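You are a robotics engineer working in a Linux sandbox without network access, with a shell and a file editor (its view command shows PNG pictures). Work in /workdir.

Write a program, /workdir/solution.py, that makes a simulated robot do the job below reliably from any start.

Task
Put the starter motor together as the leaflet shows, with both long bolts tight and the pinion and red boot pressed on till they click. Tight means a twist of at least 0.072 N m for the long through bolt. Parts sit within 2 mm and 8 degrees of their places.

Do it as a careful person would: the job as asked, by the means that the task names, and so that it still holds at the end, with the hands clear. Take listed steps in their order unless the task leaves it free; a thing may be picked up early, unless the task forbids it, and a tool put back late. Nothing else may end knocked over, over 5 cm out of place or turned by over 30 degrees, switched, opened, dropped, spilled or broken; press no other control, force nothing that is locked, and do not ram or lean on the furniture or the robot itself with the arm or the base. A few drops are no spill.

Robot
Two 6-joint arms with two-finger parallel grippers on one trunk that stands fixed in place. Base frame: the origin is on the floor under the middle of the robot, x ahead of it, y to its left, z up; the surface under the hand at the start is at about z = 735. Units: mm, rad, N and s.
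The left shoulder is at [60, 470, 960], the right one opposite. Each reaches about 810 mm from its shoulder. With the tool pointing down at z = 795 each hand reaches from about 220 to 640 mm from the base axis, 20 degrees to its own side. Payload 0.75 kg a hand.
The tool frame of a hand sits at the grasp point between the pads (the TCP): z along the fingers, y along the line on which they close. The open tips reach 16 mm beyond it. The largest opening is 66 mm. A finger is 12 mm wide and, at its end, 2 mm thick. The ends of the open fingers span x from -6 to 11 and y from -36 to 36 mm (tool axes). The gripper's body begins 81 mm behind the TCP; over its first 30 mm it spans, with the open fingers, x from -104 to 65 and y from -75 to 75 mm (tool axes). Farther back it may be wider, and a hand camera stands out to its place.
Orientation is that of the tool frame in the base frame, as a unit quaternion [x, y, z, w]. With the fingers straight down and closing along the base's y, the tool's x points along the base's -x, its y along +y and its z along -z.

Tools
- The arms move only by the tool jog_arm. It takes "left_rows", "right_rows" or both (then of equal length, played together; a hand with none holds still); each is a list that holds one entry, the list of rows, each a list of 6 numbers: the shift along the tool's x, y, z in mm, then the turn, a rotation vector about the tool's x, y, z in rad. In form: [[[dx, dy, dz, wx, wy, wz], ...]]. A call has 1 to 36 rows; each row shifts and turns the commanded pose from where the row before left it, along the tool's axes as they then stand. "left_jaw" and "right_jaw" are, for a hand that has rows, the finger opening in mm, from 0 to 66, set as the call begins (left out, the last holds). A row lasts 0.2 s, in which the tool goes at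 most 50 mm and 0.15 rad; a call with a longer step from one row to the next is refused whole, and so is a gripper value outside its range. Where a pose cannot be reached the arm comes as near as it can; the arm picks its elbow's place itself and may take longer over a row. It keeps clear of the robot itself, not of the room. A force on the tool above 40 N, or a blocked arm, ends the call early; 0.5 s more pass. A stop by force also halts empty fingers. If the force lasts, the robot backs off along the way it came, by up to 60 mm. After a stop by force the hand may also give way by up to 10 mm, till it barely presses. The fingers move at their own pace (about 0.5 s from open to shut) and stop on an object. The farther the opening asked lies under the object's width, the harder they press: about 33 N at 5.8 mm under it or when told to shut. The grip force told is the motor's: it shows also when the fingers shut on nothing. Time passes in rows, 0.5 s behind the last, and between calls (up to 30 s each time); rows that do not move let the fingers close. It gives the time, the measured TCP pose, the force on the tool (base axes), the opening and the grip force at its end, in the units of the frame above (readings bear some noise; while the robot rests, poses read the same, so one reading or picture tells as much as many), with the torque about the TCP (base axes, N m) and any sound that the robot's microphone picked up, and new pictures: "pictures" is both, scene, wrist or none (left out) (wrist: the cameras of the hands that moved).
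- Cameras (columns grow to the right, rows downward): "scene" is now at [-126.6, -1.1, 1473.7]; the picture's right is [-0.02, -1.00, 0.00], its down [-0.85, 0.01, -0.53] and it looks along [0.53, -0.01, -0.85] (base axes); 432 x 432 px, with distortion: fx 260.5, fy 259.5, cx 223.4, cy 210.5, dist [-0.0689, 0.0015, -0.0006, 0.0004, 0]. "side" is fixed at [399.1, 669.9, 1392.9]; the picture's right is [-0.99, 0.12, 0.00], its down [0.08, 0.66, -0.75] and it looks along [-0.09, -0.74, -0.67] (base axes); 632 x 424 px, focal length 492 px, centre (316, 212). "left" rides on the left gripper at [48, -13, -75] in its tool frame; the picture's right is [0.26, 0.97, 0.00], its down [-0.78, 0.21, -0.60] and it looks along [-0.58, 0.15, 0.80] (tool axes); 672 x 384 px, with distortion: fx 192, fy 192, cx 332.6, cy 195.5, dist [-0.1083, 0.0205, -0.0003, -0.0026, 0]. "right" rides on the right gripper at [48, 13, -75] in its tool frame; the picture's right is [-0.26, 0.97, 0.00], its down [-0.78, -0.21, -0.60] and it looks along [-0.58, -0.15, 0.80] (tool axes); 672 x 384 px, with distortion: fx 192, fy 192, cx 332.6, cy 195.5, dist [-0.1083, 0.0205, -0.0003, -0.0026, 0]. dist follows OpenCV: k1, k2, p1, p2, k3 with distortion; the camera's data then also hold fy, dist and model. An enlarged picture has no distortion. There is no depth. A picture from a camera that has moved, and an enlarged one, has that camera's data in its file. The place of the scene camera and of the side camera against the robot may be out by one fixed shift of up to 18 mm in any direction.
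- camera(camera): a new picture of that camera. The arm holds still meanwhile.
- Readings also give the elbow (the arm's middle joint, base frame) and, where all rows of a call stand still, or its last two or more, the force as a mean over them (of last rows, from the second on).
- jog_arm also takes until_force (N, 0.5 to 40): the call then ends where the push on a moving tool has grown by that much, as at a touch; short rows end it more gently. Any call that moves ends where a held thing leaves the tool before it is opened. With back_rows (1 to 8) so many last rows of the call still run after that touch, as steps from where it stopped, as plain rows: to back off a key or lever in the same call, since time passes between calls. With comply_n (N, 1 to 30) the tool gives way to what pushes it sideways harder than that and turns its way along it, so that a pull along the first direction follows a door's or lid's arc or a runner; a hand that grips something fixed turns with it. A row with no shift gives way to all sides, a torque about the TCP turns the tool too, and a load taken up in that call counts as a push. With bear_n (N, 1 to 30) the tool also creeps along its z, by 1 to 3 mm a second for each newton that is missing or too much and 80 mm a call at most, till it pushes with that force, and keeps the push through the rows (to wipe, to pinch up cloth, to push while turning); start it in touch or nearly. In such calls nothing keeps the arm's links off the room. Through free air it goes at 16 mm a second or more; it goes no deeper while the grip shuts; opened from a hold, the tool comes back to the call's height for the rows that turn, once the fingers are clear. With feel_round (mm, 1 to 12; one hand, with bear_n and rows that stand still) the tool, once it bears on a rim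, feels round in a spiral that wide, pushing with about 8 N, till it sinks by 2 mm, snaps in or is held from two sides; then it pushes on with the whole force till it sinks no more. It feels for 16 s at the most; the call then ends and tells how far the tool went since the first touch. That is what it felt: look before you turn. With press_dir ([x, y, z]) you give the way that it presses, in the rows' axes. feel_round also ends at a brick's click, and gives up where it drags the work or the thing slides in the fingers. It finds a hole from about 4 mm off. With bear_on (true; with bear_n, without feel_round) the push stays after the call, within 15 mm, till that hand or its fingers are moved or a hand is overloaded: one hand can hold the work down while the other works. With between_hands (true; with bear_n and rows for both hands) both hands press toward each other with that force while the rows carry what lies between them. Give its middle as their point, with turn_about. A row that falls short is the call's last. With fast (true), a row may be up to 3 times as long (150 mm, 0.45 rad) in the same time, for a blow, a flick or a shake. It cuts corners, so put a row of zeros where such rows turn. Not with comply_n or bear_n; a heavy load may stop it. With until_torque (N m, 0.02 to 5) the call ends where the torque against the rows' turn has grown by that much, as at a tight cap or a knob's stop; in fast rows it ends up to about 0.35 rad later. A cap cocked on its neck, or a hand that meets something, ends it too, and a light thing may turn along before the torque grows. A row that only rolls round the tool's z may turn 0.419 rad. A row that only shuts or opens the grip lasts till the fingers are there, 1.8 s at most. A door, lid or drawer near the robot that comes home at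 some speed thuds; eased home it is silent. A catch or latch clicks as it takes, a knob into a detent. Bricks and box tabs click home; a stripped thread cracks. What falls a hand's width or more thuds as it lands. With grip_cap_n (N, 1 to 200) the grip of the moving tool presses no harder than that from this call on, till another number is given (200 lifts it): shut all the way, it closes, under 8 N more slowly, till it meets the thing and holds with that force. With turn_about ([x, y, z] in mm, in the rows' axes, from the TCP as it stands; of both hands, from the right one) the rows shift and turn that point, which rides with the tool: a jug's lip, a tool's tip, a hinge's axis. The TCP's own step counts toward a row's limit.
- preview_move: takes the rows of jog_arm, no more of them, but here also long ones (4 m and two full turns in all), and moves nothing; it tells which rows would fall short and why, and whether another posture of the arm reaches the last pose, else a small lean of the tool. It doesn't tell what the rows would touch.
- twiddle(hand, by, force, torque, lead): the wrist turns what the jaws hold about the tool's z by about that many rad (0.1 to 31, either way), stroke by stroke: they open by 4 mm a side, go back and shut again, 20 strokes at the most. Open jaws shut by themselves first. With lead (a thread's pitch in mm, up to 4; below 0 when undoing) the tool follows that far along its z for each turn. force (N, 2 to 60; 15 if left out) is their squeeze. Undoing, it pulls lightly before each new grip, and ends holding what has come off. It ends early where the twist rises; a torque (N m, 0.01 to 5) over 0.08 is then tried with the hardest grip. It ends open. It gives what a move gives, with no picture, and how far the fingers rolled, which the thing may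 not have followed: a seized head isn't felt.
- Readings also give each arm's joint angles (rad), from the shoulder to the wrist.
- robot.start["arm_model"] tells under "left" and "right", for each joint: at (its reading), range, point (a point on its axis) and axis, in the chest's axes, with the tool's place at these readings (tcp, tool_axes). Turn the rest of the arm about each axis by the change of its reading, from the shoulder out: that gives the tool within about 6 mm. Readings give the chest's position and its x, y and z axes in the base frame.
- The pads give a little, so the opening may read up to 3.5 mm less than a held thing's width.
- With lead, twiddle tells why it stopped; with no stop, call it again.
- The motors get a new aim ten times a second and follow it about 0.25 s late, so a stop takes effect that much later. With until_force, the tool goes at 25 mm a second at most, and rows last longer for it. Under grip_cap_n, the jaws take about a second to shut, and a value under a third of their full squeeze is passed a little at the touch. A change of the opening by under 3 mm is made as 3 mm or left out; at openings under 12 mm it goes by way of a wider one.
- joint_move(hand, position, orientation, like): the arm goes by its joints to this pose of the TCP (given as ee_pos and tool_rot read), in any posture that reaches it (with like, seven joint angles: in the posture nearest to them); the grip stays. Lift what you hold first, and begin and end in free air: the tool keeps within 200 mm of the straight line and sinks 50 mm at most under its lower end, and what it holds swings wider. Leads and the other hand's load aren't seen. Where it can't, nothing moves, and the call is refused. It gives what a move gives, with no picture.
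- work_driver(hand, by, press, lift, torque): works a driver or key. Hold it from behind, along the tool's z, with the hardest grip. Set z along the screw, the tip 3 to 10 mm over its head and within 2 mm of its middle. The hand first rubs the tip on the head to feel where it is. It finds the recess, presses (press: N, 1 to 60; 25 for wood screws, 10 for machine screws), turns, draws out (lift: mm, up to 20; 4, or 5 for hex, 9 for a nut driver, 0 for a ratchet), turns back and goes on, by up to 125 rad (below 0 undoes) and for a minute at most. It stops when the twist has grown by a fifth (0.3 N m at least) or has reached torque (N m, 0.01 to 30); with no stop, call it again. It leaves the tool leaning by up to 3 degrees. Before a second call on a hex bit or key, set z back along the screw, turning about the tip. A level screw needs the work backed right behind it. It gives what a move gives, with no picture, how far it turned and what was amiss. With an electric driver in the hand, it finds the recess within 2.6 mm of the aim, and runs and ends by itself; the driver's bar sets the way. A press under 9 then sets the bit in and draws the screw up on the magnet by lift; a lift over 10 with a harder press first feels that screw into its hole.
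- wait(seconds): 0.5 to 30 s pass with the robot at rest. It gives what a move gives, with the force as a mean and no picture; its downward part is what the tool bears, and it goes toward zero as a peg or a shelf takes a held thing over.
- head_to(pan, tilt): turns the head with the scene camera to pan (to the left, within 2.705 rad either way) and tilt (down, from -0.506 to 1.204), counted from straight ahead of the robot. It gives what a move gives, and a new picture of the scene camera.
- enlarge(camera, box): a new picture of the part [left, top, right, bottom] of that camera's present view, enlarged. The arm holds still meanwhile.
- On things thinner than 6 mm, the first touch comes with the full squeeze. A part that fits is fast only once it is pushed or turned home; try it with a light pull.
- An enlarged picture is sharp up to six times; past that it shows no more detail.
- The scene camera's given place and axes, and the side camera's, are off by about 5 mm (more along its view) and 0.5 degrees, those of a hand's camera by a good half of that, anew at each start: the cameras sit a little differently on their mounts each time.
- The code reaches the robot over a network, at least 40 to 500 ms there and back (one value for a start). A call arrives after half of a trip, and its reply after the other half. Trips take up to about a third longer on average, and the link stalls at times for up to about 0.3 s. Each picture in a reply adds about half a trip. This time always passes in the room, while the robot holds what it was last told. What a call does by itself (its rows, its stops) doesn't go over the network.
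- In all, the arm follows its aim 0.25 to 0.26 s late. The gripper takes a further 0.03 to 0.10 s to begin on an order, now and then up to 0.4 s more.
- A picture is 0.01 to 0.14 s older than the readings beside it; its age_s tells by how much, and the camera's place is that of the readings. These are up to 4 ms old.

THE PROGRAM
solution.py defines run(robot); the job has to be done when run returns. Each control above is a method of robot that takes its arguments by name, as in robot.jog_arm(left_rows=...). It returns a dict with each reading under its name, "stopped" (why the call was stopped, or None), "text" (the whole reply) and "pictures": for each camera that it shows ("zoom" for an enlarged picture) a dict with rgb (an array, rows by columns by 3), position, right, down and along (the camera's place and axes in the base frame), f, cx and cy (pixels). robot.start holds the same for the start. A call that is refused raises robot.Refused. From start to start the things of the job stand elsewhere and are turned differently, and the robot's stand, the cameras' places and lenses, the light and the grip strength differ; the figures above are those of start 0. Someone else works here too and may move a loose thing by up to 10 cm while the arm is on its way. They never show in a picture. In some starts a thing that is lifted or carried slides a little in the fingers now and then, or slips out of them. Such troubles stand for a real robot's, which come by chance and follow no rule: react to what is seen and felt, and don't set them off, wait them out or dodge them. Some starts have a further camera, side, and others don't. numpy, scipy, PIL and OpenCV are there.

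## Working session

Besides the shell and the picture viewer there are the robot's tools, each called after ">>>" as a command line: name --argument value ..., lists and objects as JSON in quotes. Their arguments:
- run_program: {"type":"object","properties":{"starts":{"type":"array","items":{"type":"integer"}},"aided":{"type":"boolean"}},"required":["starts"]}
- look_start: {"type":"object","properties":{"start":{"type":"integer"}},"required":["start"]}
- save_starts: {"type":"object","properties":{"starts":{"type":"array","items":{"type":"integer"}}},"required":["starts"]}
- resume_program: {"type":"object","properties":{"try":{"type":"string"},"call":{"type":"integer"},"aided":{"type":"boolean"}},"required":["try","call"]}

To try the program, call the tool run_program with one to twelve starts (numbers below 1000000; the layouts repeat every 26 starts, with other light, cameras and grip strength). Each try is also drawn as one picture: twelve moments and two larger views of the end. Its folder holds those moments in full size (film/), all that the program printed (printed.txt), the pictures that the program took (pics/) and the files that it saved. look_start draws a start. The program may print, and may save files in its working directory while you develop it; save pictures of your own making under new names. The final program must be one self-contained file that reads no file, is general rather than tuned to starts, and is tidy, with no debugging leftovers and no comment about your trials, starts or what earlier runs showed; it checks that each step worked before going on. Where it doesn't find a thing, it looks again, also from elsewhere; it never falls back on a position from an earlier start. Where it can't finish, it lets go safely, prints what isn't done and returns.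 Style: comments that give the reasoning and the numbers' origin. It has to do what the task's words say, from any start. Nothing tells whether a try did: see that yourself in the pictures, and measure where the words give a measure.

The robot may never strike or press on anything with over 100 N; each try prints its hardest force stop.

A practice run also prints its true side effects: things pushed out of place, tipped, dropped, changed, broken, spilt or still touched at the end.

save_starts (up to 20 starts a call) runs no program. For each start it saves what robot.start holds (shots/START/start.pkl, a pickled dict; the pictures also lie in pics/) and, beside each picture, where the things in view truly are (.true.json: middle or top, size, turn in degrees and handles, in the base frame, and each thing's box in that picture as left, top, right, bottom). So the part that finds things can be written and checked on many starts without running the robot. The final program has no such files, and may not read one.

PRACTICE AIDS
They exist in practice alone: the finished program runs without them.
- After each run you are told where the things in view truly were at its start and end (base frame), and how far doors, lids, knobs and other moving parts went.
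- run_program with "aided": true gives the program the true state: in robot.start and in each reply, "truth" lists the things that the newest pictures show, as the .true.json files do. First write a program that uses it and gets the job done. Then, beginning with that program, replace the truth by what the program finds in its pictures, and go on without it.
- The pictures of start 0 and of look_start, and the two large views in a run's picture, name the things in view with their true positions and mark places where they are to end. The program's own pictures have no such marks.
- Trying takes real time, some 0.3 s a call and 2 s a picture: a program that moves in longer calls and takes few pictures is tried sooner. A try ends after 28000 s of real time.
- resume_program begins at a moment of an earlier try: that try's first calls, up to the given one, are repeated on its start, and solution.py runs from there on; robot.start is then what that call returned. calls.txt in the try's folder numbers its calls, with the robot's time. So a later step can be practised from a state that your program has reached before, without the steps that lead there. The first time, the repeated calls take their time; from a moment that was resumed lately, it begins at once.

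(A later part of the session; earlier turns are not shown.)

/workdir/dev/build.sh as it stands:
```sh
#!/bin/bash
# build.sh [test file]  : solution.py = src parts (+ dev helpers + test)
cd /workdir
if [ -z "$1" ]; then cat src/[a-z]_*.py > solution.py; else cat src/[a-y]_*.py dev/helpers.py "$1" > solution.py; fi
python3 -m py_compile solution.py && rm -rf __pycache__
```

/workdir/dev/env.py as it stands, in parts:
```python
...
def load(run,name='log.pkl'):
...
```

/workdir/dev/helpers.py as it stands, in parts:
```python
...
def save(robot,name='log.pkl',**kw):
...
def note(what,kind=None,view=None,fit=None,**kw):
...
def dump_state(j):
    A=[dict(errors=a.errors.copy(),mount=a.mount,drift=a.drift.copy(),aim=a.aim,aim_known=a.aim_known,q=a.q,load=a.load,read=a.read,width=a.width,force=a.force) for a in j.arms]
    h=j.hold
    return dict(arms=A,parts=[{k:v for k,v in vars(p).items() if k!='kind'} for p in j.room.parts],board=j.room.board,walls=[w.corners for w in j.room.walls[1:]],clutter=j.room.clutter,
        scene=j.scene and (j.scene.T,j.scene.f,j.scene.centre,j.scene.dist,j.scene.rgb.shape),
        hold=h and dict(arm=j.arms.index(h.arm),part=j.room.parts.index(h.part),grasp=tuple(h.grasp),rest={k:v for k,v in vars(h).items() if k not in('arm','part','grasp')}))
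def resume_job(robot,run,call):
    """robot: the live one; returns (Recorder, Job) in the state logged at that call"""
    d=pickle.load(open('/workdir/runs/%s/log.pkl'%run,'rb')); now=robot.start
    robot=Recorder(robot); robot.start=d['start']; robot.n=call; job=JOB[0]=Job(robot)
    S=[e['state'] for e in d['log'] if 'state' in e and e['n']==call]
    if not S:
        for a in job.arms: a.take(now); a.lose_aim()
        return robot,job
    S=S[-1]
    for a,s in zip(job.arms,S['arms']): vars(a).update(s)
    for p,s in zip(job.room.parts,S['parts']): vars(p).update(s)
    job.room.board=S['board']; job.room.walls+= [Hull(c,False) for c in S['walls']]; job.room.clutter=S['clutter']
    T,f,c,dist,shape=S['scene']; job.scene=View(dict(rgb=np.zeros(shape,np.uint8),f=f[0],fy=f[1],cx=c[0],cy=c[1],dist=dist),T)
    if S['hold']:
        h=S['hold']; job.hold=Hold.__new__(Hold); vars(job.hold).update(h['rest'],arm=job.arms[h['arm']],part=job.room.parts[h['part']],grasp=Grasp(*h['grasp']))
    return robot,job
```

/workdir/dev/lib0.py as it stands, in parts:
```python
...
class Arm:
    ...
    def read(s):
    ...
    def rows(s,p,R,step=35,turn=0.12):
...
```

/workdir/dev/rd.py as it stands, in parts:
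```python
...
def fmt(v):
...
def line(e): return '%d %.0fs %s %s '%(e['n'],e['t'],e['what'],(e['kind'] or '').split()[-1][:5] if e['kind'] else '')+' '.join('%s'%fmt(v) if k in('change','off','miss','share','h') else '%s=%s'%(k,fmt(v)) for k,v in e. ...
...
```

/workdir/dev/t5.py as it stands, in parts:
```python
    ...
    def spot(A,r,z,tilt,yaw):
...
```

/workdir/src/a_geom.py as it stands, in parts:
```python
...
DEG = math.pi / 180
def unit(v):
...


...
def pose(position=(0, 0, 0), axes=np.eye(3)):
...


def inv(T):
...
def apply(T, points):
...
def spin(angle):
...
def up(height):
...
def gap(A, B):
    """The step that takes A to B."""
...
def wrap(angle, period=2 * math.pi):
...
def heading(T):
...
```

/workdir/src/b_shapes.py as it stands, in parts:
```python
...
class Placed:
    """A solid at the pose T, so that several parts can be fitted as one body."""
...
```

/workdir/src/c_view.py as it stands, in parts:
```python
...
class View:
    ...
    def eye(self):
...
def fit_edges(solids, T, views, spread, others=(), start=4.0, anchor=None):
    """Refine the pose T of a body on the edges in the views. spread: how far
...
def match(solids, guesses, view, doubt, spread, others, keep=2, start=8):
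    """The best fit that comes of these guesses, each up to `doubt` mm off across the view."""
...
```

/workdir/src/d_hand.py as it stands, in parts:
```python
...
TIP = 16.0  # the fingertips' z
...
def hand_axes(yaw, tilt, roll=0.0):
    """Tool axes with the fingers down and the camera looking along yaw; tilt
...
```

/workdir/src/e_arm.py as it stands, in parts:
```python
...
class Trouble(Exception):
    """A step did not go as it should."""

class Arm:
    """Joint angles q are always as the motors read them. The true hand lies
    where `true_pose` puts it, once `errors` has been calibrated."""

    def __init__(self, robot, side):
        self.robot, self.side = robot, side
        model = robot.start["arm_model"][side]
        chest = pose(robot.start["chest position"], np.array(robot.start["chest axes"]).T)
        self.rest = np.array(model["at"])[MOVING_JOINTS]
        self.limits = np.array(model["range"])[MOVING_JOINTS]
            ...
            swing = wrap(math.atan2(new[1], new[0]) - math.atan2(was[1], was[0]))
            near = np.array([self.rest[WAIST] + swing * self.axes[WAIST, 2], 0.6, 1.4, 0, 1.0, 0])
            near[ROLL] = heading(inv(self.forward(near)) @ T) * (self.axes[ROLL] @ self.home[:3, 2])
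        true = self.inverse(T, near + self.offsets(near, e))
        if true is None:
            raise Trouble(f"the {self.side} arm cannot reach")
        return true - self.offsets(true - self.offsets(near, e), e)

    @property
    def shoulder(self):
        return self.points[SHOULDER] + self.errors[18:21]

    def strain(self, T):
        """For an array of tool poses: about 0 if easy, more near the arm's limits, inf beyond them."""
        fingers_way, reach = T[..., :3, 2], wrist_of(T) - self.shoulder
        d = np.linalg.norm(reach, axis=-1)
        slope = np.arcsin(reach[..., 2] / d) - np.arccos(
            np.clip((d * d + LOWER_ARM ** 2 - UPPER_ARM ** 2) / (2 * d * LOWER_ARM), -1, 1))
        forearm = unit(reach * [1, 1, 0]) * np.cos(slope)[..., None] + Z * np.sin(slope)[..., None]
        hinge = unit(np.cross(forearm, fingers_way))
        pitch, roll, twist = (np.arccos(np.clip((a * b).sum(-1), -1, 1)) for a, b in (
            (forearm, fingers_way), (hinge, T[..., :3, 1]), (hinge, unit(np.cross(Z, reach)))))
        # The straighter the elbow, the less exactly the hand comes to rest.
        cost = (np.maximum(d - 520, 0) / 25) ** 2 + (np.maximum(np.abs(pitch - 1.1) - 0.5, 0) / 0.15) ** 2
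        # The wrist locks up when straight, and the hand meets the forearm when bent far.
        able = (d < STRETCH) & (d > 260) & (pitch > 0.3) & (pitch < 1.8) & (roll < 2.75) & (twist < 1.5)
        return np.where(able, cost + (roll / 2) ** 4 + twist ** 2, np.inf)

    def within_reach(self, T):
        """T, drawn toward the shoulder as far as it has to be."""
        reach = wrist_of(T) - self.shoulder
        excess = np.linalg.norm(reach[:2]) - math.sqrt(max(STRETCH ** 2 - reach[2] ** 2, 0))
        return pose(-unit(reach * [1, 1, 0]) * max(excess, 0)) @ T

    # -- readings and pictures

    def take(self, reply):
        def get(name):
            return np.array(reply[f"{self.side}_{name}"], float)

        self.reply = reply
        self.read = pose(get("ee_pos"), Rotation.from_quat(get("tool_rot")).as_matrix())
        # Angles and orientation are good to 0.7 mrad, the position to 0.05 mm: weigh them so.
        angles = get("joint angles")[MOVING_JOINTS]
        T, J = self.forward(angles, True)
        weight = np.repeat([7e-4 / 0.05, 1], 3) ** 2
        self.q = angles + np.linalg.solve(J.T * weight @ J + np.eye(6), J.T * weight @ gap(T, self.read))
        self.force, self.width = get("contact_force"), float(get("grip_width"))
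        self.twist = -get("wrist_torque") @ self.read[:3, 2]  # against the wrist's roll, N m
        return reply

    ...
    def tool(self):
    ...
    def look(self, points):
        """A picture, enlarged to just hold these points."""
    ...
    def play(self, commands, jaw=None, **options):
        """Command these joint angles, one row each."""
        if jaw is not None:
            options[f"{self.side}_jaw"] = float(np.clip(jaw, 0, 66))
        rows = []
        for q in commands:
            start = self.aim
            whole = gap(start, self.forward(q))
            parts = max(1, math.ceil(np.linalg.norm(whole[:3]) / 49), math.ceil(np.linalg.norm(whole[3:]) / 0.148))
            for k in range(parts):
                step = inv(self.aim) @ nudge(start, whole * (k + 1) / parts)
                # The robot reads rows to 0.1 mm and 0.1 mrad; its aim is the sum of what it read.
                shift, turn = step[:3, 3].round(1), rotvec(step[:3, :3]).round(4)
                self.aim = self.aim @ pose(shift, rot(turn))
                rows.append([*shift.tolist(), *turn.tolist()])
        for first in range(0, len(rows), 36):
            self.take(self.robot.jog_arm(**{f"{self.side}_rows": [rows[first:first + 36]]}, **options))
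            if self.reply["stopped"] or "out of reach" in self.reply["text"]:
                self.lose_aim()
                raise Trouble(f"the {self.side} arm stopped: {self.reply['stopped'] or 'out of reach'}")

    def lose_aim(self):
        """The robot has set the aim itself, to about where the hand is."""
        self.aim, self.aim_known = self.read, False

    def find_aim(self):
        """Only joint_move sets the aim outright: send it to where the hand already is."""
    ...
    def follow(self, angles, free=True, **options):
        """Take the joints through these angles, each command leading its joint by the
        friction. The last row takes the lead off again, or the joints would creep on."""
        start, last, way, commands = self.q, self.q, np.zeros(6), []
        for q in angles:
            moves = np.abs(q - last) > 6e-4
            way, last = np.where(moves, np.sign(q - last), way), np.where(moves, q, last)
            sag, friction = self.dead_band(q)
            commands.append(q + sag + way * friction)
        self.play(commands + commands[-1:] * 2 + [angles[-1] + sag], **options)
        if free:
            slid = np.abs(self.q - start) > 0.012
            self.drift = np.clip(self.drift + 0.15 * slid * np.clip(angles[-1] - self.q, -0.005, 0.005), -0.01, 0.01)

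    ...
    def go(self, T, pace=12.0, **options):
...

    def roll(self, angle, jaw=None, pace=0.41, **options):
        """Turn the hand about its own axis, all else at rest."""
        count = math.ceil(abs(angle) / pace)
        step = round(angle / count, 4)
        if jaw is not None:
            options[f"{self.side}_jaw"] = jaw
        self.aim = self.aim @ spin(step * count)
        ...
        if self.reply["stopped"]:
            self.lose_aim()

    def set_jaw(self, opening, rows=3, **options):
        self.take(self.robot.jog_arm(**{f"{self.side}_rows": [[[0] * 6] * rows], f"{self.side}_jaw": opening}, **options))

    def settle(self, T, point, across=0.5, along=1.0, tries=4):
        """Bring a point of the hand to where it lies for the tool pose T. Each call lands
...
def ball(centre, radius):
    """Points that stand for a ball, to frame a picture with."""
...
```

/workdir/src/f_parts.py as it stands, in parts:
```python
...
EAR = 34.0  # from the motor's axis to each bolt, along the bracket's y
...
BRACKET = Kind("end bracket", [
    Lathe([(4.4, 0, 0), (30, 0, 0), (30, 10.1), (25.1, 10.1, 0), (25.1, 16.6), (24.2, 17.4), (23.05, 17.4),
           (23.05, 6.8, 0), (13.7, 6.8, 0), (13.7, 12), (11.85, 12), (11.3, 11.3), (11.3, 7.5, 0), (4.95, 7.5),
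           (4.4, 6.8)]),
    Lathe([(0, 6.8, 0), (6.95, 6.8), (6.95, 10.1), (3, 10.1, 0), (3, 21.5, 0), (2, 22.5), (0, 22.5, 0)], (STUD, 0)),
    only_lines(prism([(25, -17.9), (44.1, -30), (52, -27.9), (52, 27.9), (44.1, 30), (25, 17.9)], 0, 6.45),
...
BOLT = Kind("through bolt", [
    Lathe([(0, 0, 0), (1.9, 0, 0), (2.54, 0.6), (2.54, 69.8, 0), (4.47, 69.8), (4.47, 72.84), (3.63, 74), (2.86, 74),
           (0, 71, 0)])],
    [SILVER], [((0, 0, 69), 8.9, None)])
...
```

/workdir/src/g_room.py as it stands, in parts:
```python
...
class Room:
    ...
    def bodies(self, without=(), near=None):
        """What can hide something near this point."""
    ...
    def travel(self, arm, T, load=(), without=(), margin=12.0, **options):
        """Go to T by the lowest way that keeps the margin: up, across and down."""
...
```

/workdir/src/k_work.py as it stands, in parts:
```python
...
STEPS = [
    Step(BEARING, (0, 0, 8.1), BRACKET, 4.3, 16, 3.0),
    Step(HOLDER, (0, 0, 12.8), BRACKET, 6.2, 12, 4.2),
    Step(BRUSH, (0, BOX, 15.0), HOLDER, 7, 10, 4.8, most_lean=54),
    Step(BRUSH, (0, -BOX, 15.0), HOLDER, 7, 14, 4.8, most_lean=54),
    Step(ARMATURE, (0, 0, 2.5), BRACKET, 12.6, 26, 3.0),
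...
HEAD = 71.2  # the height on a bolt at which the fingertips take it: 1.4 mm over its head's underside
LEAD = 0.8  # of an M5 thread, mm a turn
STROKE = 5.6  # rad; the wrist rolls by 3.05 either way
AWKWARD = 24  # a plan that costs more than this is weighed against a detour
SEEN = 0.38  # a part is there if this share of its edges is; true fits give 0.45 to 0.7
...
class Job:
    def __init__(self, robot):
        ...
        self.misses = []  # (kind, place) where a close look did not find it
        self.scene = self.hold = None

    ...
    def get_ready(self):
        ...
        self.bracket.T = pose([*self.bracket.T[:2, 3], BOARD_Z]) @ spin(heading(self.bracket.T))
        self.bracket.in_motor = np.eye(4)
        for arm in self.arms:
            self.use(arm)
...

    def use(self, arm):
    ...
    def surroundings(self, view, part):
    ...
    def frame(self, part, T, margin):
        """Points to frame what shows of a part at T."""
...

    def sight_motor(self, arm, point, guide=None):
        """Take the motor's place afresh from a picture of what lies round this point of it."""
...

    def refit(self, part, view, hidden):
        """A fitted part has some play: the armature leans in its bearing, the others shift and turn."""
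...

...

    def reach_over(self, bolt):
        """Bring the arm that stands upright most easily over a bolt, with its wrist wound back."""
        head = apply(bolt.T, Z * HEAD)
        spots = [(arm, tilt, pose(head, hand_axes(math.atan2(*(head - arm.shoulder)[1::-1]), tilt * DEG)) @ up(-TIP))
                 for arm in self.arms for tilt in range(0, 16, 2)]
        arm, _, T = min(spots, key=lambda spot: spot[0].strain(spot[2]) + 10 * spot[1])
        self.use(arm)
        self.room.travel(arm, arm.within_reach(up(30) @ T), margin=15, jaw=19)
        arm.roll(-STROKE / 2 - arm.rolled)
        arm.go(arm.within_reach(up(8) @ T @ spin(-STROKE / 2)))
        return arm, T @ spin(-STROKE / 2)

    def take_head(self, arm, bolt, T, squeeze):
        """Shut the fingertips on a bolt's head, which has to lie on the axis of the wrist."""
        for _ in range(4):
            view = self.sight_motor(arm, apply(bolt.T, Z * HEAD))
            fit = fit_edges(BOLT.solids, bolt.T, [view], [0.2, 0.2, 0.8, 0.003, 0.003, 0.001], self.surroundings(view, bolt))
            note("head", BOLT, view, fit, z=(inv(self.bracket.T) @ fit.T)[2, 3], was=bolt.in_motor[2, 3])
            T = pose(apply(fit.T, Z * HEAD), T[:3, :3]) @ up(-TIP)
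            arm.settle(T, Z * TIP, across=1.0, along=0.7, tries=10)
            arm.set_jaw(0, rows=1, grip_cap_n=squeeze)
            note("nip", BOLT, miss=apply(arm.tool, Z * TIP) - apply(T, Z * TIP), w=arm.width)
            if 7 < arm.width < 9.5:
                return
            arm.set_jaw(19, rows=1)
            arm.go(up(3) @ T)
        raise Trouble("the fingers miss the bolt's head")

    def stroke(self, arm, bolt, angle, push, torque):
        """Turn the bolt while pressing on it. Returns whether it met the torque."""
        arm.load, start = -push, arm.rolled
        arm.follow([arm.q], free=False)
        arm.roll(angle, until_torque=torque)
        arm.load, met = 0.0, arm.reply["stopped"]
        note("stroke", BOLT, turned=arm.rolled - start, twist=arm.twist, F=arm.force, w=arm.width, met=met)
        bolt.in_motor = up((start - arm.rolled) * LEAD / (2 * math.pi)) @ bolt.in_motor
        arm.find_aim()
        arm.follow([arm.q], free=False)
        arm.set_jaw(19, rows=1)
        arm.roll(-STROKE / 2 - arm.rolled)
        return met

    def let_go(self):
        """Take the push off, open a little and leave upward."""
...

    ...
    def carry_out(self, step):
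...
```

View /workdir/runs/032_start4/film.png

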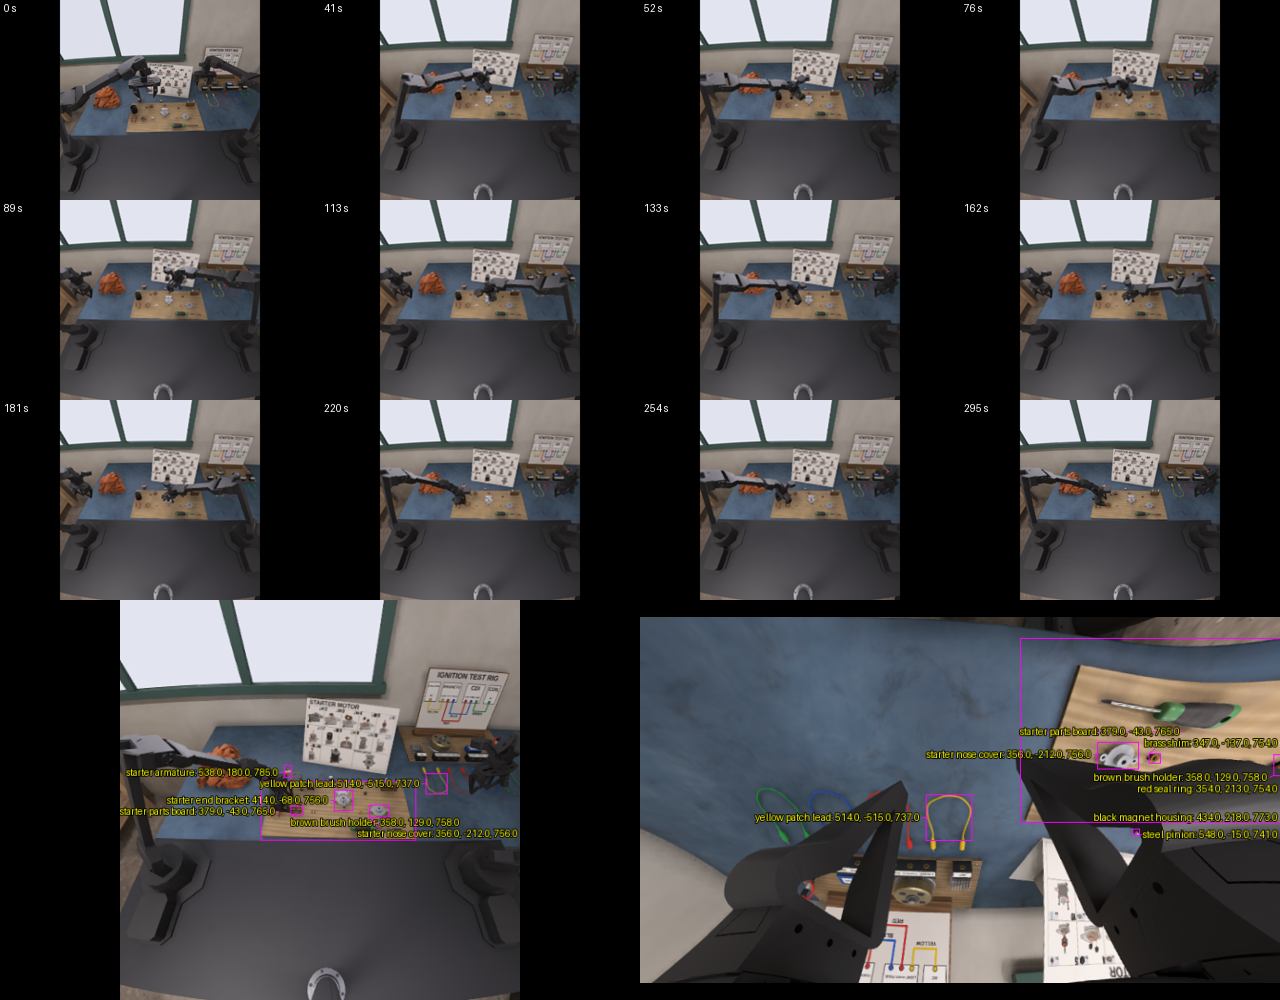

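```bash
cd /workdir; mkdir -p bak/src_3; cp src/* bak/src_3/; python3 - <<'EOF'
import re
p='src/k_work.py'; s=open(p).read()

a=s.index("    def reach_over(self, bolt):"); b=s.index("    def let_go(self):")
s=s[:a]+'''    def reach_over(self, bolt):
        """Bring the arm that stands upright most easily over a bolt, with its wrist wound back."""
        head = apply(bolt.T, Z * HEAD)
        spots = [(arm, tilt, pose(head, hand_axes(math.atan2(*(head - arm.shoulder)[1::-1]), tilt * DEG)) @ up(-TIP))
                 for arm in self.arms for tilt in range(0, 16, 2)]
        arm, _, T = min(spots, key=lambda spot: spot[0].strain(spot[2]) + 10 * spot[1])
        self.use(arm)
        self.room.travel(arm, arm.within_reach(up(30) @ T), margin=15, jaw=HEAD_ROOM)
        arm.roll(-STROKE / 2 - arm.rolled)
        self.sight_motor(arm, head)
        T = pose(apply(bolt.T, Z * HEAD), T[:3, :3]) @ up(-TIP) @ spin(-STROKE / 2)
        arm.go(arm.within_reach(up(10) @ T))
        return arm, T[:3, :3]

    def take_head(self, arm, bolt, axes):
        """Shut the fingertips on a bolt's head, which has to lie on the axis of the wrist."""
        for _ in range(4):
            view = self.sight_motor(arm, apply(bolt.T, Z * HEAD))
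            fit = fit_edges(BOLT.solids, bolt.T, [view], [0.2, 0.2, 0.8, 0.003, 0.003, 0.001], self.surroundings(view, bolt))
            seen = apply(inv(self.bracket.T), fit.T[:3, 3])[2]
            note("head", BOLT, view, fit, z=seen, was=bolt.in_motor[2, 3])
            bolt.in_motor[2, 3] += 0.3 * (seen - bolt.in_motor[2, 3])
            T = pose(apply(fit.T, Z * HEAD), axes) @ up(-TIP)
            arm.settle(T, Z * TIP, across=1.0, along=0.7, tries=10)
            arm.set_jaw(0, rows=1, grip_cap_n=200)
            note("nip", BOLT, miss=apply(arm.tool, Z * TIP) - apply(T, Z * TIP), width=arm.width)
            if 7 < arm.width < 9.5:
                return
            arm.set_jaw(HEAD_ROOM, rows=1)
            arm.go(up(3) @ T)
        raise Trouble("the fingers miss the bolt's head")

    def bear_on(self, arm, bolt, push):
        """Press on the held bolt. The motor wanders as it is worked on: draw it toward where it stood."""
        back = ((self.home @ bolt.in_motor)[:3, 3] - bolt.T[:3, 3]) * [1, 1, 0]
        arm.load = -push
        arm.go(pose(unit(back) * min(np.linalg.norm(back), 2)) @ arm.tool, free=False)

    def stroke(self, arm, bolt, depth):
        """Turn the held bolt till the wrist is wound up or the bolt's foot is down at `depth`, or
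        else till it is tight, which is then returned. Near the seat the twist is felt step by step."""
        push, twists, firm, yaw = 7, [], [], heading(self.bracket.T)
        self.bear_on(arm, bolt, push)
        while arm.rolled < STROKE / 2 - 0.1 and bolt.in_motor[2, 3] > depth:
            free = (bolt.in_motor[2, 3] - max(depth, BOLT_SEAT + 1.5) + 0.01) / LEAD
            biting = len(twists) > 2 and np.mean(twists[-3:]) > 0.4 * TIGHT
            step = min(max(free, 0.12 if biting or len(twists) < 3 else 0.35), STROKE / 2 - arm.rolled)
            arm.roll(step)
            bolt.in_motor[2, 3] = max(bolt.in_motor[2, 3] - step * LEAD, BOLT_SEAT)
            twists.append(arm.twist)
            if biting and len(twists) % 2:
                self.sight_motor(arm, apply(bolt.T, Z * HEAD))
                if abs(wrap(heading(self.bracket.T) - yaw)) > 4 * DEG:
                    note("spun", BOLT, by=wrap(heading(self.bracket.T) - yaw) / DEG, push=push)
                    # The motor turns along: it needs more weight on it.
                    push, yaw = push + 5, heading(self.bracket.T)
                    if push > 25:
                        raise Trouble("the motor turns with the bolt")
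                    self.bear_on(arm, bolt, push)
            if len(twists) >= 10 and np.mean(twists[-10:]) > TIGHT:
                break
        note("stroke", BOLT, z=bolt.in_motor[2, 3], twists=(np.array(twists) * 100).round().astype(int).tolist())
        return len(twists) >= 10 and np.mean(twists[-10:]) > TIGHT

    def turn_bolt(self, bolt, depth=0.0):
        """Run a bolt down to this height; with none, till it has felt tight in two separate grips."""
        arm, axes = self.reach_over(bolt)
        tight = 0
        for _ in range(14):
            self.take_head(arm, bolt, axes)
            try:
                tight += self.stroke(arm, bolt, depth)
            finally:
                arm.load = 0.0
                arm.follow([arm.q], free=False)
                arm.set_jaw(HEAD_ROOM, rows=1)
            if tight == 2 or bolt.in_motor[2, 3] <= depth:
                return arm.go(arm.within_reach(up(35) @ arm.tool))
            arm.roll(-STROKE / 2 - arm.rolled)
        raise Trouble("a bolt does not get tight")

    def tighten(self):
        """The first bolt is only run down at first, so that the cover is drawn on evenly."""
        first, second = (p for p in self.fitted if p.kind is BOLT)
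        self.turn_bolt(first, BOLT_SEAT + 1.2)
        self.turn_bolt(second)
        self.turn_bolt(first)

'''+s[b:]

s=s.replace('''LEAD = 0.8  # of an M5 thread, mm a turn
''','''HEAD_ROOM = 16  # the opening with which the fingers pass round a bolt's head, clear of the cover's boss
LEAD = 0.8 / (2 * math.pi)  # of an M5 thread, mm per rad
BOLT_SEAT = 5.2  # the height of a bolt's foot when its head meets the cover
TIGHT = 0.085  # N m: the 0.072 asked for, and twice the noise in a mean of ten readings
''')
s=s.replace('''        self.bracket.in_motor = np.eye(4)
        for arm''','''        self.bracket.in_motor, self.home = np.eye(4), self.bracket.T
        for arm''')
s=s.replace("self.scene = self.hold = None","self.scene = self.home = self.hold = None")

a=s.index("    def sight_motor("); b=s.index("    def refit(")
s=s[:a]+'''    @property
    def motor(self):
        """The solids of all that is fitted, in the bracket's frame."""
        return [Placed(solid, p.in_motor) for p in self.fitted for solid in p.kind.solids]

    def place_motor(self, T):
        for part in self.fitted:
            part.T = T @ part.in_motor

    def sight_motor(self, arm, point, guide=None):
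        """Take the motor's place afresh from a picture of what lies round this point of it.
        It stands loose on the board, so any touch may have shifted or turned it."""
        spread = [2, 2, 2, 0.004, 0.004, 0.03]
        for doubt, turn in ((7, 5), (35, 20), (7, 5)):
            view = arm.look(np.vstack([ball(point, 24), ball(self.bracket.centre, 23 + doubt)]))
            hidden = [view.hand] + ([(self.hold.part.kind.solids, self.hold.T)] if self.hold else [])
            hidden += self.room.bodies(self.fitted, point)
            level = pose(self.bracket.T[:3, 3]) @ spin(heading(self.bracket.T))
            fit = fit_edges(self.motor, level, [view], spread, hidden, 5.5)
            moved = match(self.motor, [level @ spin(a * DEG) for a in range(-turn, turn + 1, 5)], view, doubt, spread, hidden, start=5.5)
            fit = moved if moved.share > fit.share + 0.02 else fit
            note("motor", BRACKET, view, fit, solids=self.motor, change=gap(self.bracket.T, fit.T))
            if fit.share > SEEN - 0.03:
                point = apply(fit.T @ inv(self.bracket.T), point)
                self.place_motor(fit.T)
                if doubt < 10:
                    if guide is not None and guide is not self.bracket:
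                        self.refit(guide, view, hidden)
                    return view
            elif doubt > 10:
                break
        raise Lost("the motor is not where it was")

'''+s[b:]
open(p,'w').write(s)

p='src/e_arm.py'; s=open(p).read()
s=s.replace('''class Arm:
''','''class Lost(Trouble):
    """The motor is not where it was last seen."""


class Arm:
''',1)
s=s.replace('''        self.twist = -get("wrist_torque") @ self.read[:3, 2]  # against the wrist's roll, N m
''','''        # Against the wrist's roll, in N m; rolling in free air reads 0.02.
        self.twist = -get("wrist_torque") @ self.read[:3, 2] - 0.02
''')
a=s.index("    def roll(self"); b=s.index("    def set_jaw")
s=s[:a]+'''    def roll(self, angle):
        """Turn the hand about its own axis, all else at rest."""
        count = max(math.ceil(abs(angle) / 0.41), 1)
        step = round(angle / count, 4)
        self.aim = self.aim @ spin(step * count)
        self.send([[0, 0, 0, 0, 0, step]] * count)

'''+s[b:]
s=s.replace('''        for first in range(0, len(rows), 36):
            self.take(self.robot.jog_arm(**{f"{self.side}_rows": [rows[first:first + 36]]}, **options))
            if self.reply["stopped"] or "out of reach" in self.reply["text"]:
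                self.lose_aim()
                raise Trouble(f"the {self.side} arm stopped: {self.reply['stopped'] or 'out of reach'}")
''','''        for first in range(0, len(rows), 36):
            self.send(rows[first:first + 36], **options)

    def send(self, rows, **options):
        self.take(self.robot.jog_arm(**{f"{self.side}_rows": [rows]}, **options))
        if self.reply["stopped"] or "out of reach" in self.reply["text"]:
            self.lose_aim()
            raise Trouble(f"the {self.side} arm stopped: {self.reply['stopped'] or 'out of reach'}")
''')
s=s.replace('''        self.take(self.robot.jog_arm(**{f"{self.side}_rows": [[[0] * 6] * rows], f"{self.side}_jaw": opening}, **options))
''','''        self.send([[0] * 6] * rows, **{f"{self.side}_jaw": opening}, **options)
''')
s=s.replace('''        """Take the joints through these angles, each command leading its joint by the
        friction. The last row takes the lead off again, or the joints would creep on."""
''','''        """Take the joints through these angles, each command leading its joint by the
        friction. The last row takes the lead off again, or the joints would creep on."""
        self.find_aim()
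''')
open(p,'w').write(s)
p='src/g_room.py'; s=open(p).read()
s=s.replace("        arm.find_aim()\n        hulls","        hulls")
open(p,'w').write(s)
p='dev/helpers.py'; s=open(p).read()
s=s.replace("board=j.room.board,walls","home=j.home,board=j.room.board,walls").replace("    job.room.board=S['board'];","    job.home=S.get('home',job.bracket.T); job.room.board=S['board'];")
open(p,'w').write(s)
EOF
cat > dev/x1.py <<'EOF'
def run(robot):
    robot,job=resume_job(robot,'032_start2',444)
    arm=min(job.arms,key=lambda a:a.tool[2,3]); arm.go(up(30)@arm.tool)
    A,B=[p for p in job.fitted if p.kind is BOLT]
    for b,y in ((A,EAR),(B,-EAR)): b.in_motor=pose([0,y,10]); b.T=job.bracket.T@b.in_motor
    try:
        job.tighten(); note('end'); save(robot)
        for step in STEPS[11:]:
            note('begin',step.kind); job.carry_out(step); save(robot)
    except Exception: print(traceback.format_exc()[-400:])
    save(robot); print('cpu %.0f'%time.process_time())
EOF
dev/build.sh dev/x1.py
```

```text
(no output)
```

>>> resume_program --try "032_start2" --call 444

```text
start 2: the program ran to its end; ended at 1221 s after 333 calls; force stops 0; side effects: none; picture: runs/041_start2/film.png
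truly, at the start (base frame, mm): starter end bracket middle [412.0, 20.0, 756.0], turned -90.0 degrees; ball bearing middle [355.0, 120.0, 756.0], turned -90.0 degrees; brown brush holder middle [355.0, 195.0, 758.0], turned -90.0 degrees; carbon brush middle [554.0, -65.0, 741.0], turned 45.0 degrees; carbon brush middle [314.0, 347.0, 741.0], turned -153.0 degrees; starter armature middle [477.0, 304.0, 795.0], turned 65.0 degrees; red seal ring middle [355.0, 275.0, 754.0], turned -90.0 degrees; black magnet housing middle [437.0, 206.0, 773.0], turned 78.0 degrees; brass shim middle [355.0, -75.0, 754.0], turned -90.0 degrees; starter nose cover middle [365.0, -150.0, 756.0], turned -90.0 degrees; long through bolt middle [485.0, -185.0, 782.0], turned -90.0 degrees; long through bolt middle [485.0, -235.0, 782.0], turned -90.0 degrees; steel pinion middle [458.0, -67.0, 751.0], turned -17.0 degrees; red terminal boot middle [442.0, -120.0, 752.0], turned -167.0 degrees; green cross screwdriver middle [280.0, -130.0, 760.0], turned -90.0 degrees; starter parts board middle [385.0, 20.0, 765.0], turned -90.0 degrees
truly, at the end (base frame, mm): starter end bracket middle [413.0, 25.0, 756.0], turned -127.0 degrees; starter armature middle [412.0, 27.0, 798.0], turned -4.0 degrees; red seal ring middle [412.0, 27.0, 757.0], turned -157.0 degrees; black magnet housing middle [412.0, 26.0, 787.0], turned 36.0 degrees; starter nose cover middle [412.0, 26.0, 822.0], turned -127.0 degrees; long through bolt middle [432.0, 54.0, 788.0], turned -63.0 degrees; long through bolt middle [391.0, -1.0, 788.0], turned -163.0 degrees; steel pinion middle [458.0, -67.0, 751.0], turned -17.0 degrees; red terminal boot middle [442.0, -120.0, 753.0], turned -167.0 degrees;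 starter parts board middle [385.0, 20.0, 765.0], turned -90.0 degrees; green cross screwdriver middle [280.0, -130.0, 760.0], turned -90.0 degrees; starter leaflet middle [690.0, 75.0, 868.0], turned -95.0 degrees; yellow patch lead middle [514.0, -465.0, 737.0]; red patch lead middle [514.0, -595.0, 737.0]; yellow plug middle [609.0, -501.0, 741.0], turned -90.0 degrees; red plug middle [609.0, -559.0, 741.0], turned -90.0 degrees
tion.py", line 760, in roll
    self.send([[0, 0, 0, 0, 0, step]] * count)
    ~~~~~~~~~^^^^^^^^^^^^^^^^^^^^^^^^^^^^^^^^^
  File "solution.py", line 699, in send
    raise Trouble(f"the {self.side} arm stopped: {self.reply['stopped'] or 'out of reach'}")
<run_path>.Trouble: the left arm stopped: stopped in row 1 (left hand): the held thing left the tool; the commanded pose is now the measured one

cpu 81
```

```bash
cd /workdir; python3 - <<'EOF'
exec(open('/workdir/dev/rd.py').read().split("if __name__")[0])
d=pickle.load(open('runs/041_start2/log.pkl','rb')); o=''
for e in d['log']:
    if e['tag']!='note': continue
    if e['what']=='motor': o+=' (%.0f %.0f %.0f)'%(*e['T'][:2,3],heading(e['T'])/DEG)
    elif e['what']=='head': o+=' z%.1f/%.1f'%(e['z'],e['was'])
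    elif e['what']=='nip': o+=' nip%s w%.1f'%(fmt(e['miss']),e['width'])
    elif e['what']=='stroke': print(e['n'],o,e['twists']); o=''
    else: o+=' {'+line(e)+'}'
print(o)
EOF
```

```text
457  (405 20 2) (405 20 2) z11.3/10.0 nip[-0.7 0.5 -0.4] w7.3 [1]
474  (405 22 2) z10.5/9.7 nip[-0.4 0.4 -0.6] w7.7 [2]
481  (406 22 1) z9.3/9.2 nip[-1.6 -0.6 -0.4] w7.3 [-1]
501  (405 23 1) z8.7/8.5 nip[-0.4 -0.2 2.2] w0.0 (406 23 0) z8.7/8.6 nip[-0.3 -0.2 -0.4] w7.3 [1]
508  (405 24 1) z8.1/7.9 nip[-1.1 -1.3 0.3] w7.3 [-3]
521  (405 25 2) z7.3/7.2 nip[-0.3 -0.7 -0.6] w7.3 [-4, 2, 0, -2, -1, 1]
533  (405 26 1) z6.5/6.6 nip[-0.7 -1.5 0.2] w7.3 [0, 0, 2, -2, 0, 1]
550  (406 25 -0) (406 25 -1) z9.2/10.0 nip[0.5 0.2 0.9] w7.3 [3]
559  (407 21 -7) z8.4/9.0 nip[-0.2 0.3 0.4] w7.7 [-1]
576  (407 19 -9) z8.0/8.1 nip[-0.7 -1.2 -1.7] w7.7 [3]
591  (407 15 -15) z7.2/7.4 nip[-0.6 -1.0 1.2] w7.3 [2, -2, 0, 0]
616  (407 12 -20) z6.5/6.6 nip[0.4 -0.7 0.3] w7.7 [0, 2, 1, 1, 3, -2, -3, -1, -1, -3, -4, 0, 5, 2, -2, -4, 0, 1]
644  (407 11 -22) z5.9/5.9 nip[0.0 -0.4 0.2] w7.7 [0, 1, 2, -3, 1, -2, -1, 3, -1, -3, -3, -1, 0, 4, -2, 3, -2, 2]
673  (407 9 -26) z5.1/5.2 nip[0.1 -0.4 -0.4] w7.7 (407 8 -26) (408 8 -32) {672 1069s spun bolt by=-6.71 push=7} [2, 2, 5, 4, 1, 2, 0, 5, 4, -2, 3, -4, 0, 4, 5, 1, 4, 10, 11]
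697  (408 7 -33) z5.6/5.2 nip[0.0 -0.1 0.4] w7.7 (410 4 -39) {689 1093s spun bolt by=-6.56 push=7} (411 4 -41) (411 3 -41) [9, 10, 12, 15, 10, 11, 8, 4, 6, 12]
718  (413 2 -44) z5.4/5.2 nip[0.4 -0.9 0.3] w8.0 (412 2 -43) (412 1 -43) (413 1 -44) [9, 7, 9, 11, 7, 11, 12, 10, 9, 8]
764  (413 2 -43) (413 2 -43) z6.7/6.4 nip[-0.3 -0.1 0.5] w7.3 (413 5 -43) (413 5 -43) (413 6 -43) (412 6 -41) (412 7 -40) (412 7 -41) (412 8 -44) (410 10 -49) {763 1200s spun bolt by=-6.36 push=7} [3, 3, 3, 3, -1, 5, 6, 8, 8, 9, 7, 6, -2, 10, 12, 3, 3, 9, 10, 10, 11, 10, 12]
 (408 12 -51) z7.2/6.0 nip[-0.6 -0.3 -0.4] w7.3
```

```bash
cd /workdir; python3 - <<'EOF'
exec(open('/workdir/dev/rd.py').read().split("if __name__")[0])
d=pickle.load(open('runs/041_start2/log.pkl','rb'))
def show(side,a,b):
    p0=None
    for e in d['log']:
        if e['tag']=='call' and a<=e['n']<=b:
            r=e['reply']; p=np.array(r[side+'_ee_pos']); q=np.array(r[side+'_joint angles'])[[0,1,3,4,5,6]]
            if p0 is None: p0,q0=p,q
            print(e['n'],e['args'].get(side+'_jaw',''),fmt(p-p0),'q',((q-q0)*1000).round().astype(int),'F',r[side+'_contact_force'],'w',r[side+'_grip_width'])
        elif e['tag']=='note' and a<=e['n']<=b and e['what'] in('nip','stroke'): print('   ',e['what'])
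show('right',547,561); print(); show('right',573,578); print(); show('left',772,790)
EOF
```

```text
547  [0.0 0.0 0.0] q [0 0 0 0 0 0] F [4.8, 6.7, 0.7] w 15.7
548 0 [0.0 -0.2 0.3] q [ 0  0 -2  0  4  0] F [-3.7, -4.5, -0.2] w 7.3
    nip
549  [-0.2 -0.7 0.1] q [  0 -12  23   2 -16  -5] F [6.6, 9.8, 8.5] w 7.3
550  [-0.9 -4.9 -0.4] q [  -2  -19   37   -1   -9 5575] F [1.8, 3.6, 10.9] w 7.3
    stroke
551  [-1.1 -5.0 -0.3] q [  -2  -21   42   -1  -12 5577] F [5.2, 7.2, 3.9] w 7.3
552 16 [-1.3 -4.9 -1.5] q [  -2  -23   45   -1  -17 5577] F [3.3, 4.9, 0.3] w 16.4
553  [-1.0 -5.2 2.8] q [ -2 -21  31  -3  -2 -12] F [-2.3, -3.8, -0.7] w 16.4
555  [-2.5 -5.7 -5.3] q [ -2 -26  68  -3 -35  -3] F [6.8, 7.0, 1.5] w 16.4
556  [-3.8 -4.1 -1.1] q [  2 -37  73   2 -37  -3] F [4.6, 6.4, 1.0] w 16.4
557 0 [-3.7 -4.2 -1.2] q [  0 -37  73   2 -37  -3] F [-2.3, -3.7, -0.7] w 7.7
    nip
558  [-3.6 -4.3 -1.4] q [  0 -35  70   0 -33  -3] F [-2.8, -2.5, 3.6] w 7.7
559  [-3.6 -6.6 -2.1] q [  -2  -33   72    0  -28 5570] F [1.4, 3.7, 11.4] w 7.7
    stroke
560  [-3.9 -6.9 -1.9] q [  -2  -37   77    0  -31 5568] F [2.4, 4.6, -0.6] w 7.7
561 16 [-4.0 -7.4 -2.3] q [  -2  -39   80   -1  -30 5568] F [-0.5, 0.6, 0.3] w 15.7

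573  [0.0 0.0 0.0] q [0 0 0 0 0 0] F [-0.5, 0.0, -1.5] w 15.7
574 0 [-0.4 -0.3 0.0] q [ 0  0  1 -2  0  0] F [4.6, 5.7, 3.4] w 7.7
    nip
575  [-0.3 -0.4 0.0] q [ 0  0  1 -2  0  0] F [2.4, 4.7, 7.8] w 7.7
576  [1.0 -3.9 -0.7] q [  -5    2    0    0   10 5561] F [2.6, 2.3, 10.6] w 7.7
    stroke
577  [0.7 -4.0 -0.5] q [  -5    2    0    0   12 5563] F [-1.2, -3.1, 0.3] w 7.7
578 16 [1.3 -4.6 -0.5] q [  -5    2    0   -4   12 5563] F [3.5, 3.9, 0.2] w 15.7

772  [0.0 0.0 0.0] q [0 0 0 0 0 0] F [1.8, -2.2, 2.2] w 7.3
773  [-0.1 -0.1 0.0] q [   0    0    0    0    0 -117] F [-3.6, 3.1, 0.6] w 7.0
774  [-1.6 -0.6 -0.5] q [   2    5   -8    1    9 -241] F [-1.3, 0.7, -0.3] w 0.0
775  [-2.1 -0.7 -0.5] q [   2    5   -8    5   11 -244] F [0.6, -2.0, 0.4] w 0.0
776  [-1.9 -0.7 -0.3] q [   2    5   -8    5   11 -244] F [0.5, -0.8, -1.0] w 0.0
777 16 [-0.4 -0.3 0.1] q [   0    3  -10    1    9 -244] F [1.5, -0.4, -0.4] w 16.1
```

```bash
cd /workdir; rm -f /tmp/a.png; python3 dev/rd.py 41 2 735-790 motor,head | cut -c1-140 | tail -22
```

```text
742 1172s motor brack [0.1 2.7 -0.4|0.7 0.1 0.2] 0.46
745 1176s motor brack [-0.3 -0.1 0.0|0.1 0.0 -0.0] 0.48
748 1181s motor brack [-0.5 0.7 0.2|0.1 -0.0 0.2] 0.47
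751 1184s motor brack [-0.4 0.7 -0.1|-0.1 -0.0 2.0] 0.57
754 1188s motor brack [-0.1 0.3 0.5|-0.1 -0.1 0.3] 0.57
757 1192s motor brack [-0.1 0.2 0.0|-0.0 -0.1 -0.6] 0.56
760 1196s motor brack [-0.6 1.1 0.5|-0.0 -0.1 -2.5] 0.53
763 1200s motor brack [-1.9 1.9 -1.9|0.3 -0.1 -5.9] 0.52
763 1200s spun bolt by=-6.36 push=7
764 1204s stroke bolt z=5.97 twists=[3, 3, 3, 3, -1, 5, 6, 8, 8, 9, 7, 6, -2, 10, 12, 3, 3, 9, 10, 10, 11, 10, 12]
768 1209s motor brack [-1.7 2.5 1.6|-0.4 0.7 -1.2] 0.47
768 1209s head bolt z=7.19 was=5.97 0.52
770 1213s nip bolt [-0.6 -0.3 -0.4] width=7.30
774 jog_arm {} ["left joints allow a turn about the tool's z of: [5.411, -0.524]", 'stopped in row 1 (left hand): the held thing left the to
```

View /tmp/a.png

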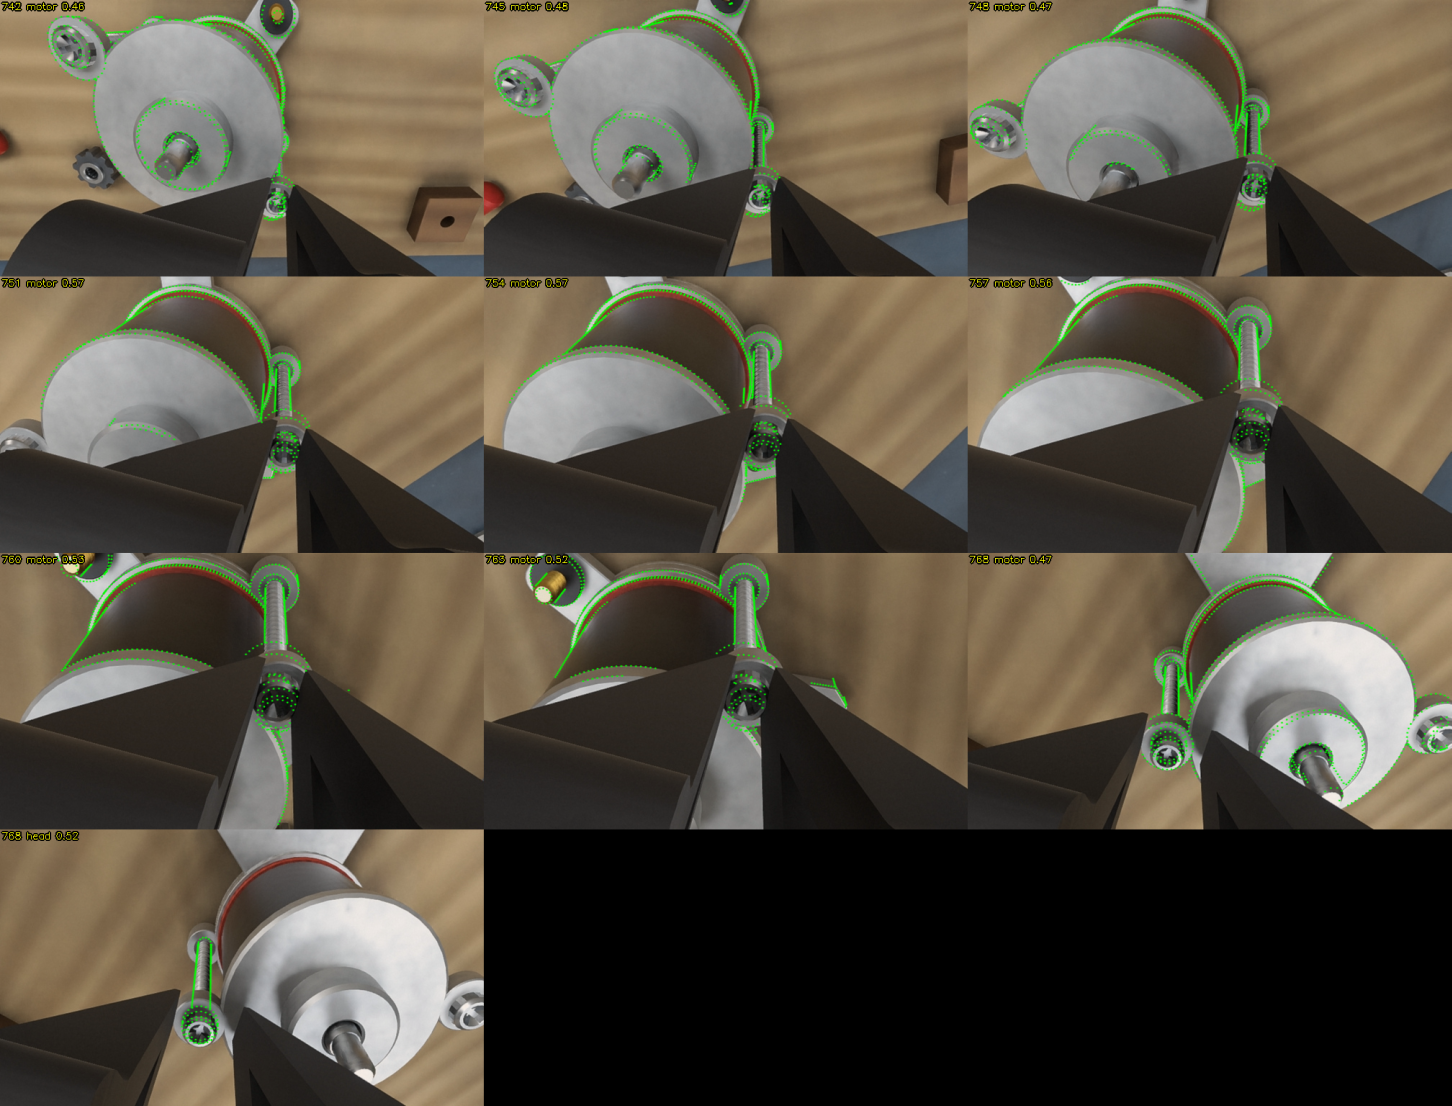

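```bash
cd /workdir; ls pics | head -20; for r in 001 002 003; do ls -d runs/${r}_*; ls runs/${r}_*/pics | head -12 | tr '\n' ' '; echo; done
```

```text
runs/003_start0
000_left.json 000_left.png 000_right.json 000_right.png 000_scene.json 000_scene.png 000_side.json 000_side.png 001_scene.json 001_scene.png 002_zoom.json 002_zoom.png ls: cannot access 'runs/001_*': No such file or directory
ls: cannot access 'runs/001_*/pics': No such file or directory
ls: cannot access 'runs/002_*': No such file or directory
ls: cannot access 'runs/002_*/pics': No such file or directory
```

```bash
cd /workdir; ls runs | head -8; ls runs/003_start0/pics | grep png | tr '\n' ' '; python3 - <<'EOF'
import glob,cv2,numpy as np
fs=sorted(glob.glob('/workdir/runs/003_start0/pics/*zoom.png'))
print([ (f[-12:],cv2.imread(f).shape) for f in fs])
ims=[cv2.resize(cv2.imread(f),(300,300)) for f in fs[:8]]
while len(ims)%4: ims.append(ims[0]*0)
cv2.imwrite('/tmp/a.png',np.vstack([np.hstack(ims[i:i+4]) for i in range(0,len(ims),4)]))
EOF
```

```text
003_start0
004_start0
005_start0
006_start0
007_start0
008_start0
009_start0
010_start0
000_left.png 000_right.png 000_scene.png 000_side.png 001_scene.png 002_zoom.png 003_zoom.png 004_zoom.png 005_zoom.png 006_zoom.png 007_zoom.png 008_zoom.png [('002_zoom.png', (432, 432, 3)), ('003_zoom.png', (432, 432, 3)), ('004_zoom.png', (432, 432, 3)), ('005_zoom.png', (432, 432, 3)), ('006_zoom.png', (432, 432, 3)), ('007_zoom.png', (384, 672, 3)), ('008_zoom.png', (424, 632, 3))]
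```

View /tmp/a.png

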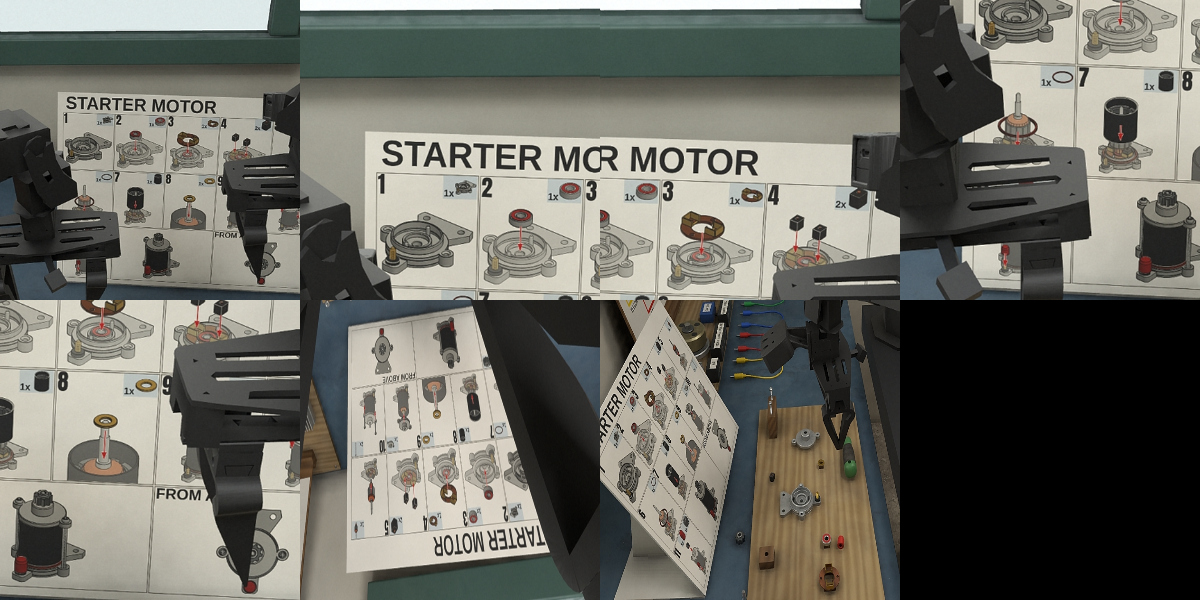

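```bash
cd /workdir; rm -f /tmp/a.png; python3 - <<'EOF'
import cv2,numpy as np
a=cv2.imread('/workdir/runs/003_start0/pics/007_zoom.png')[::-1,::-1]
b=a[140:290,280:470]
cv2.imwrite('/tmp/a.png',cv2.resize(b,None,fx=4,fy=4,interpolation=cv2.INTER_CUBIC))
EOF
```

```text
(no output)
```

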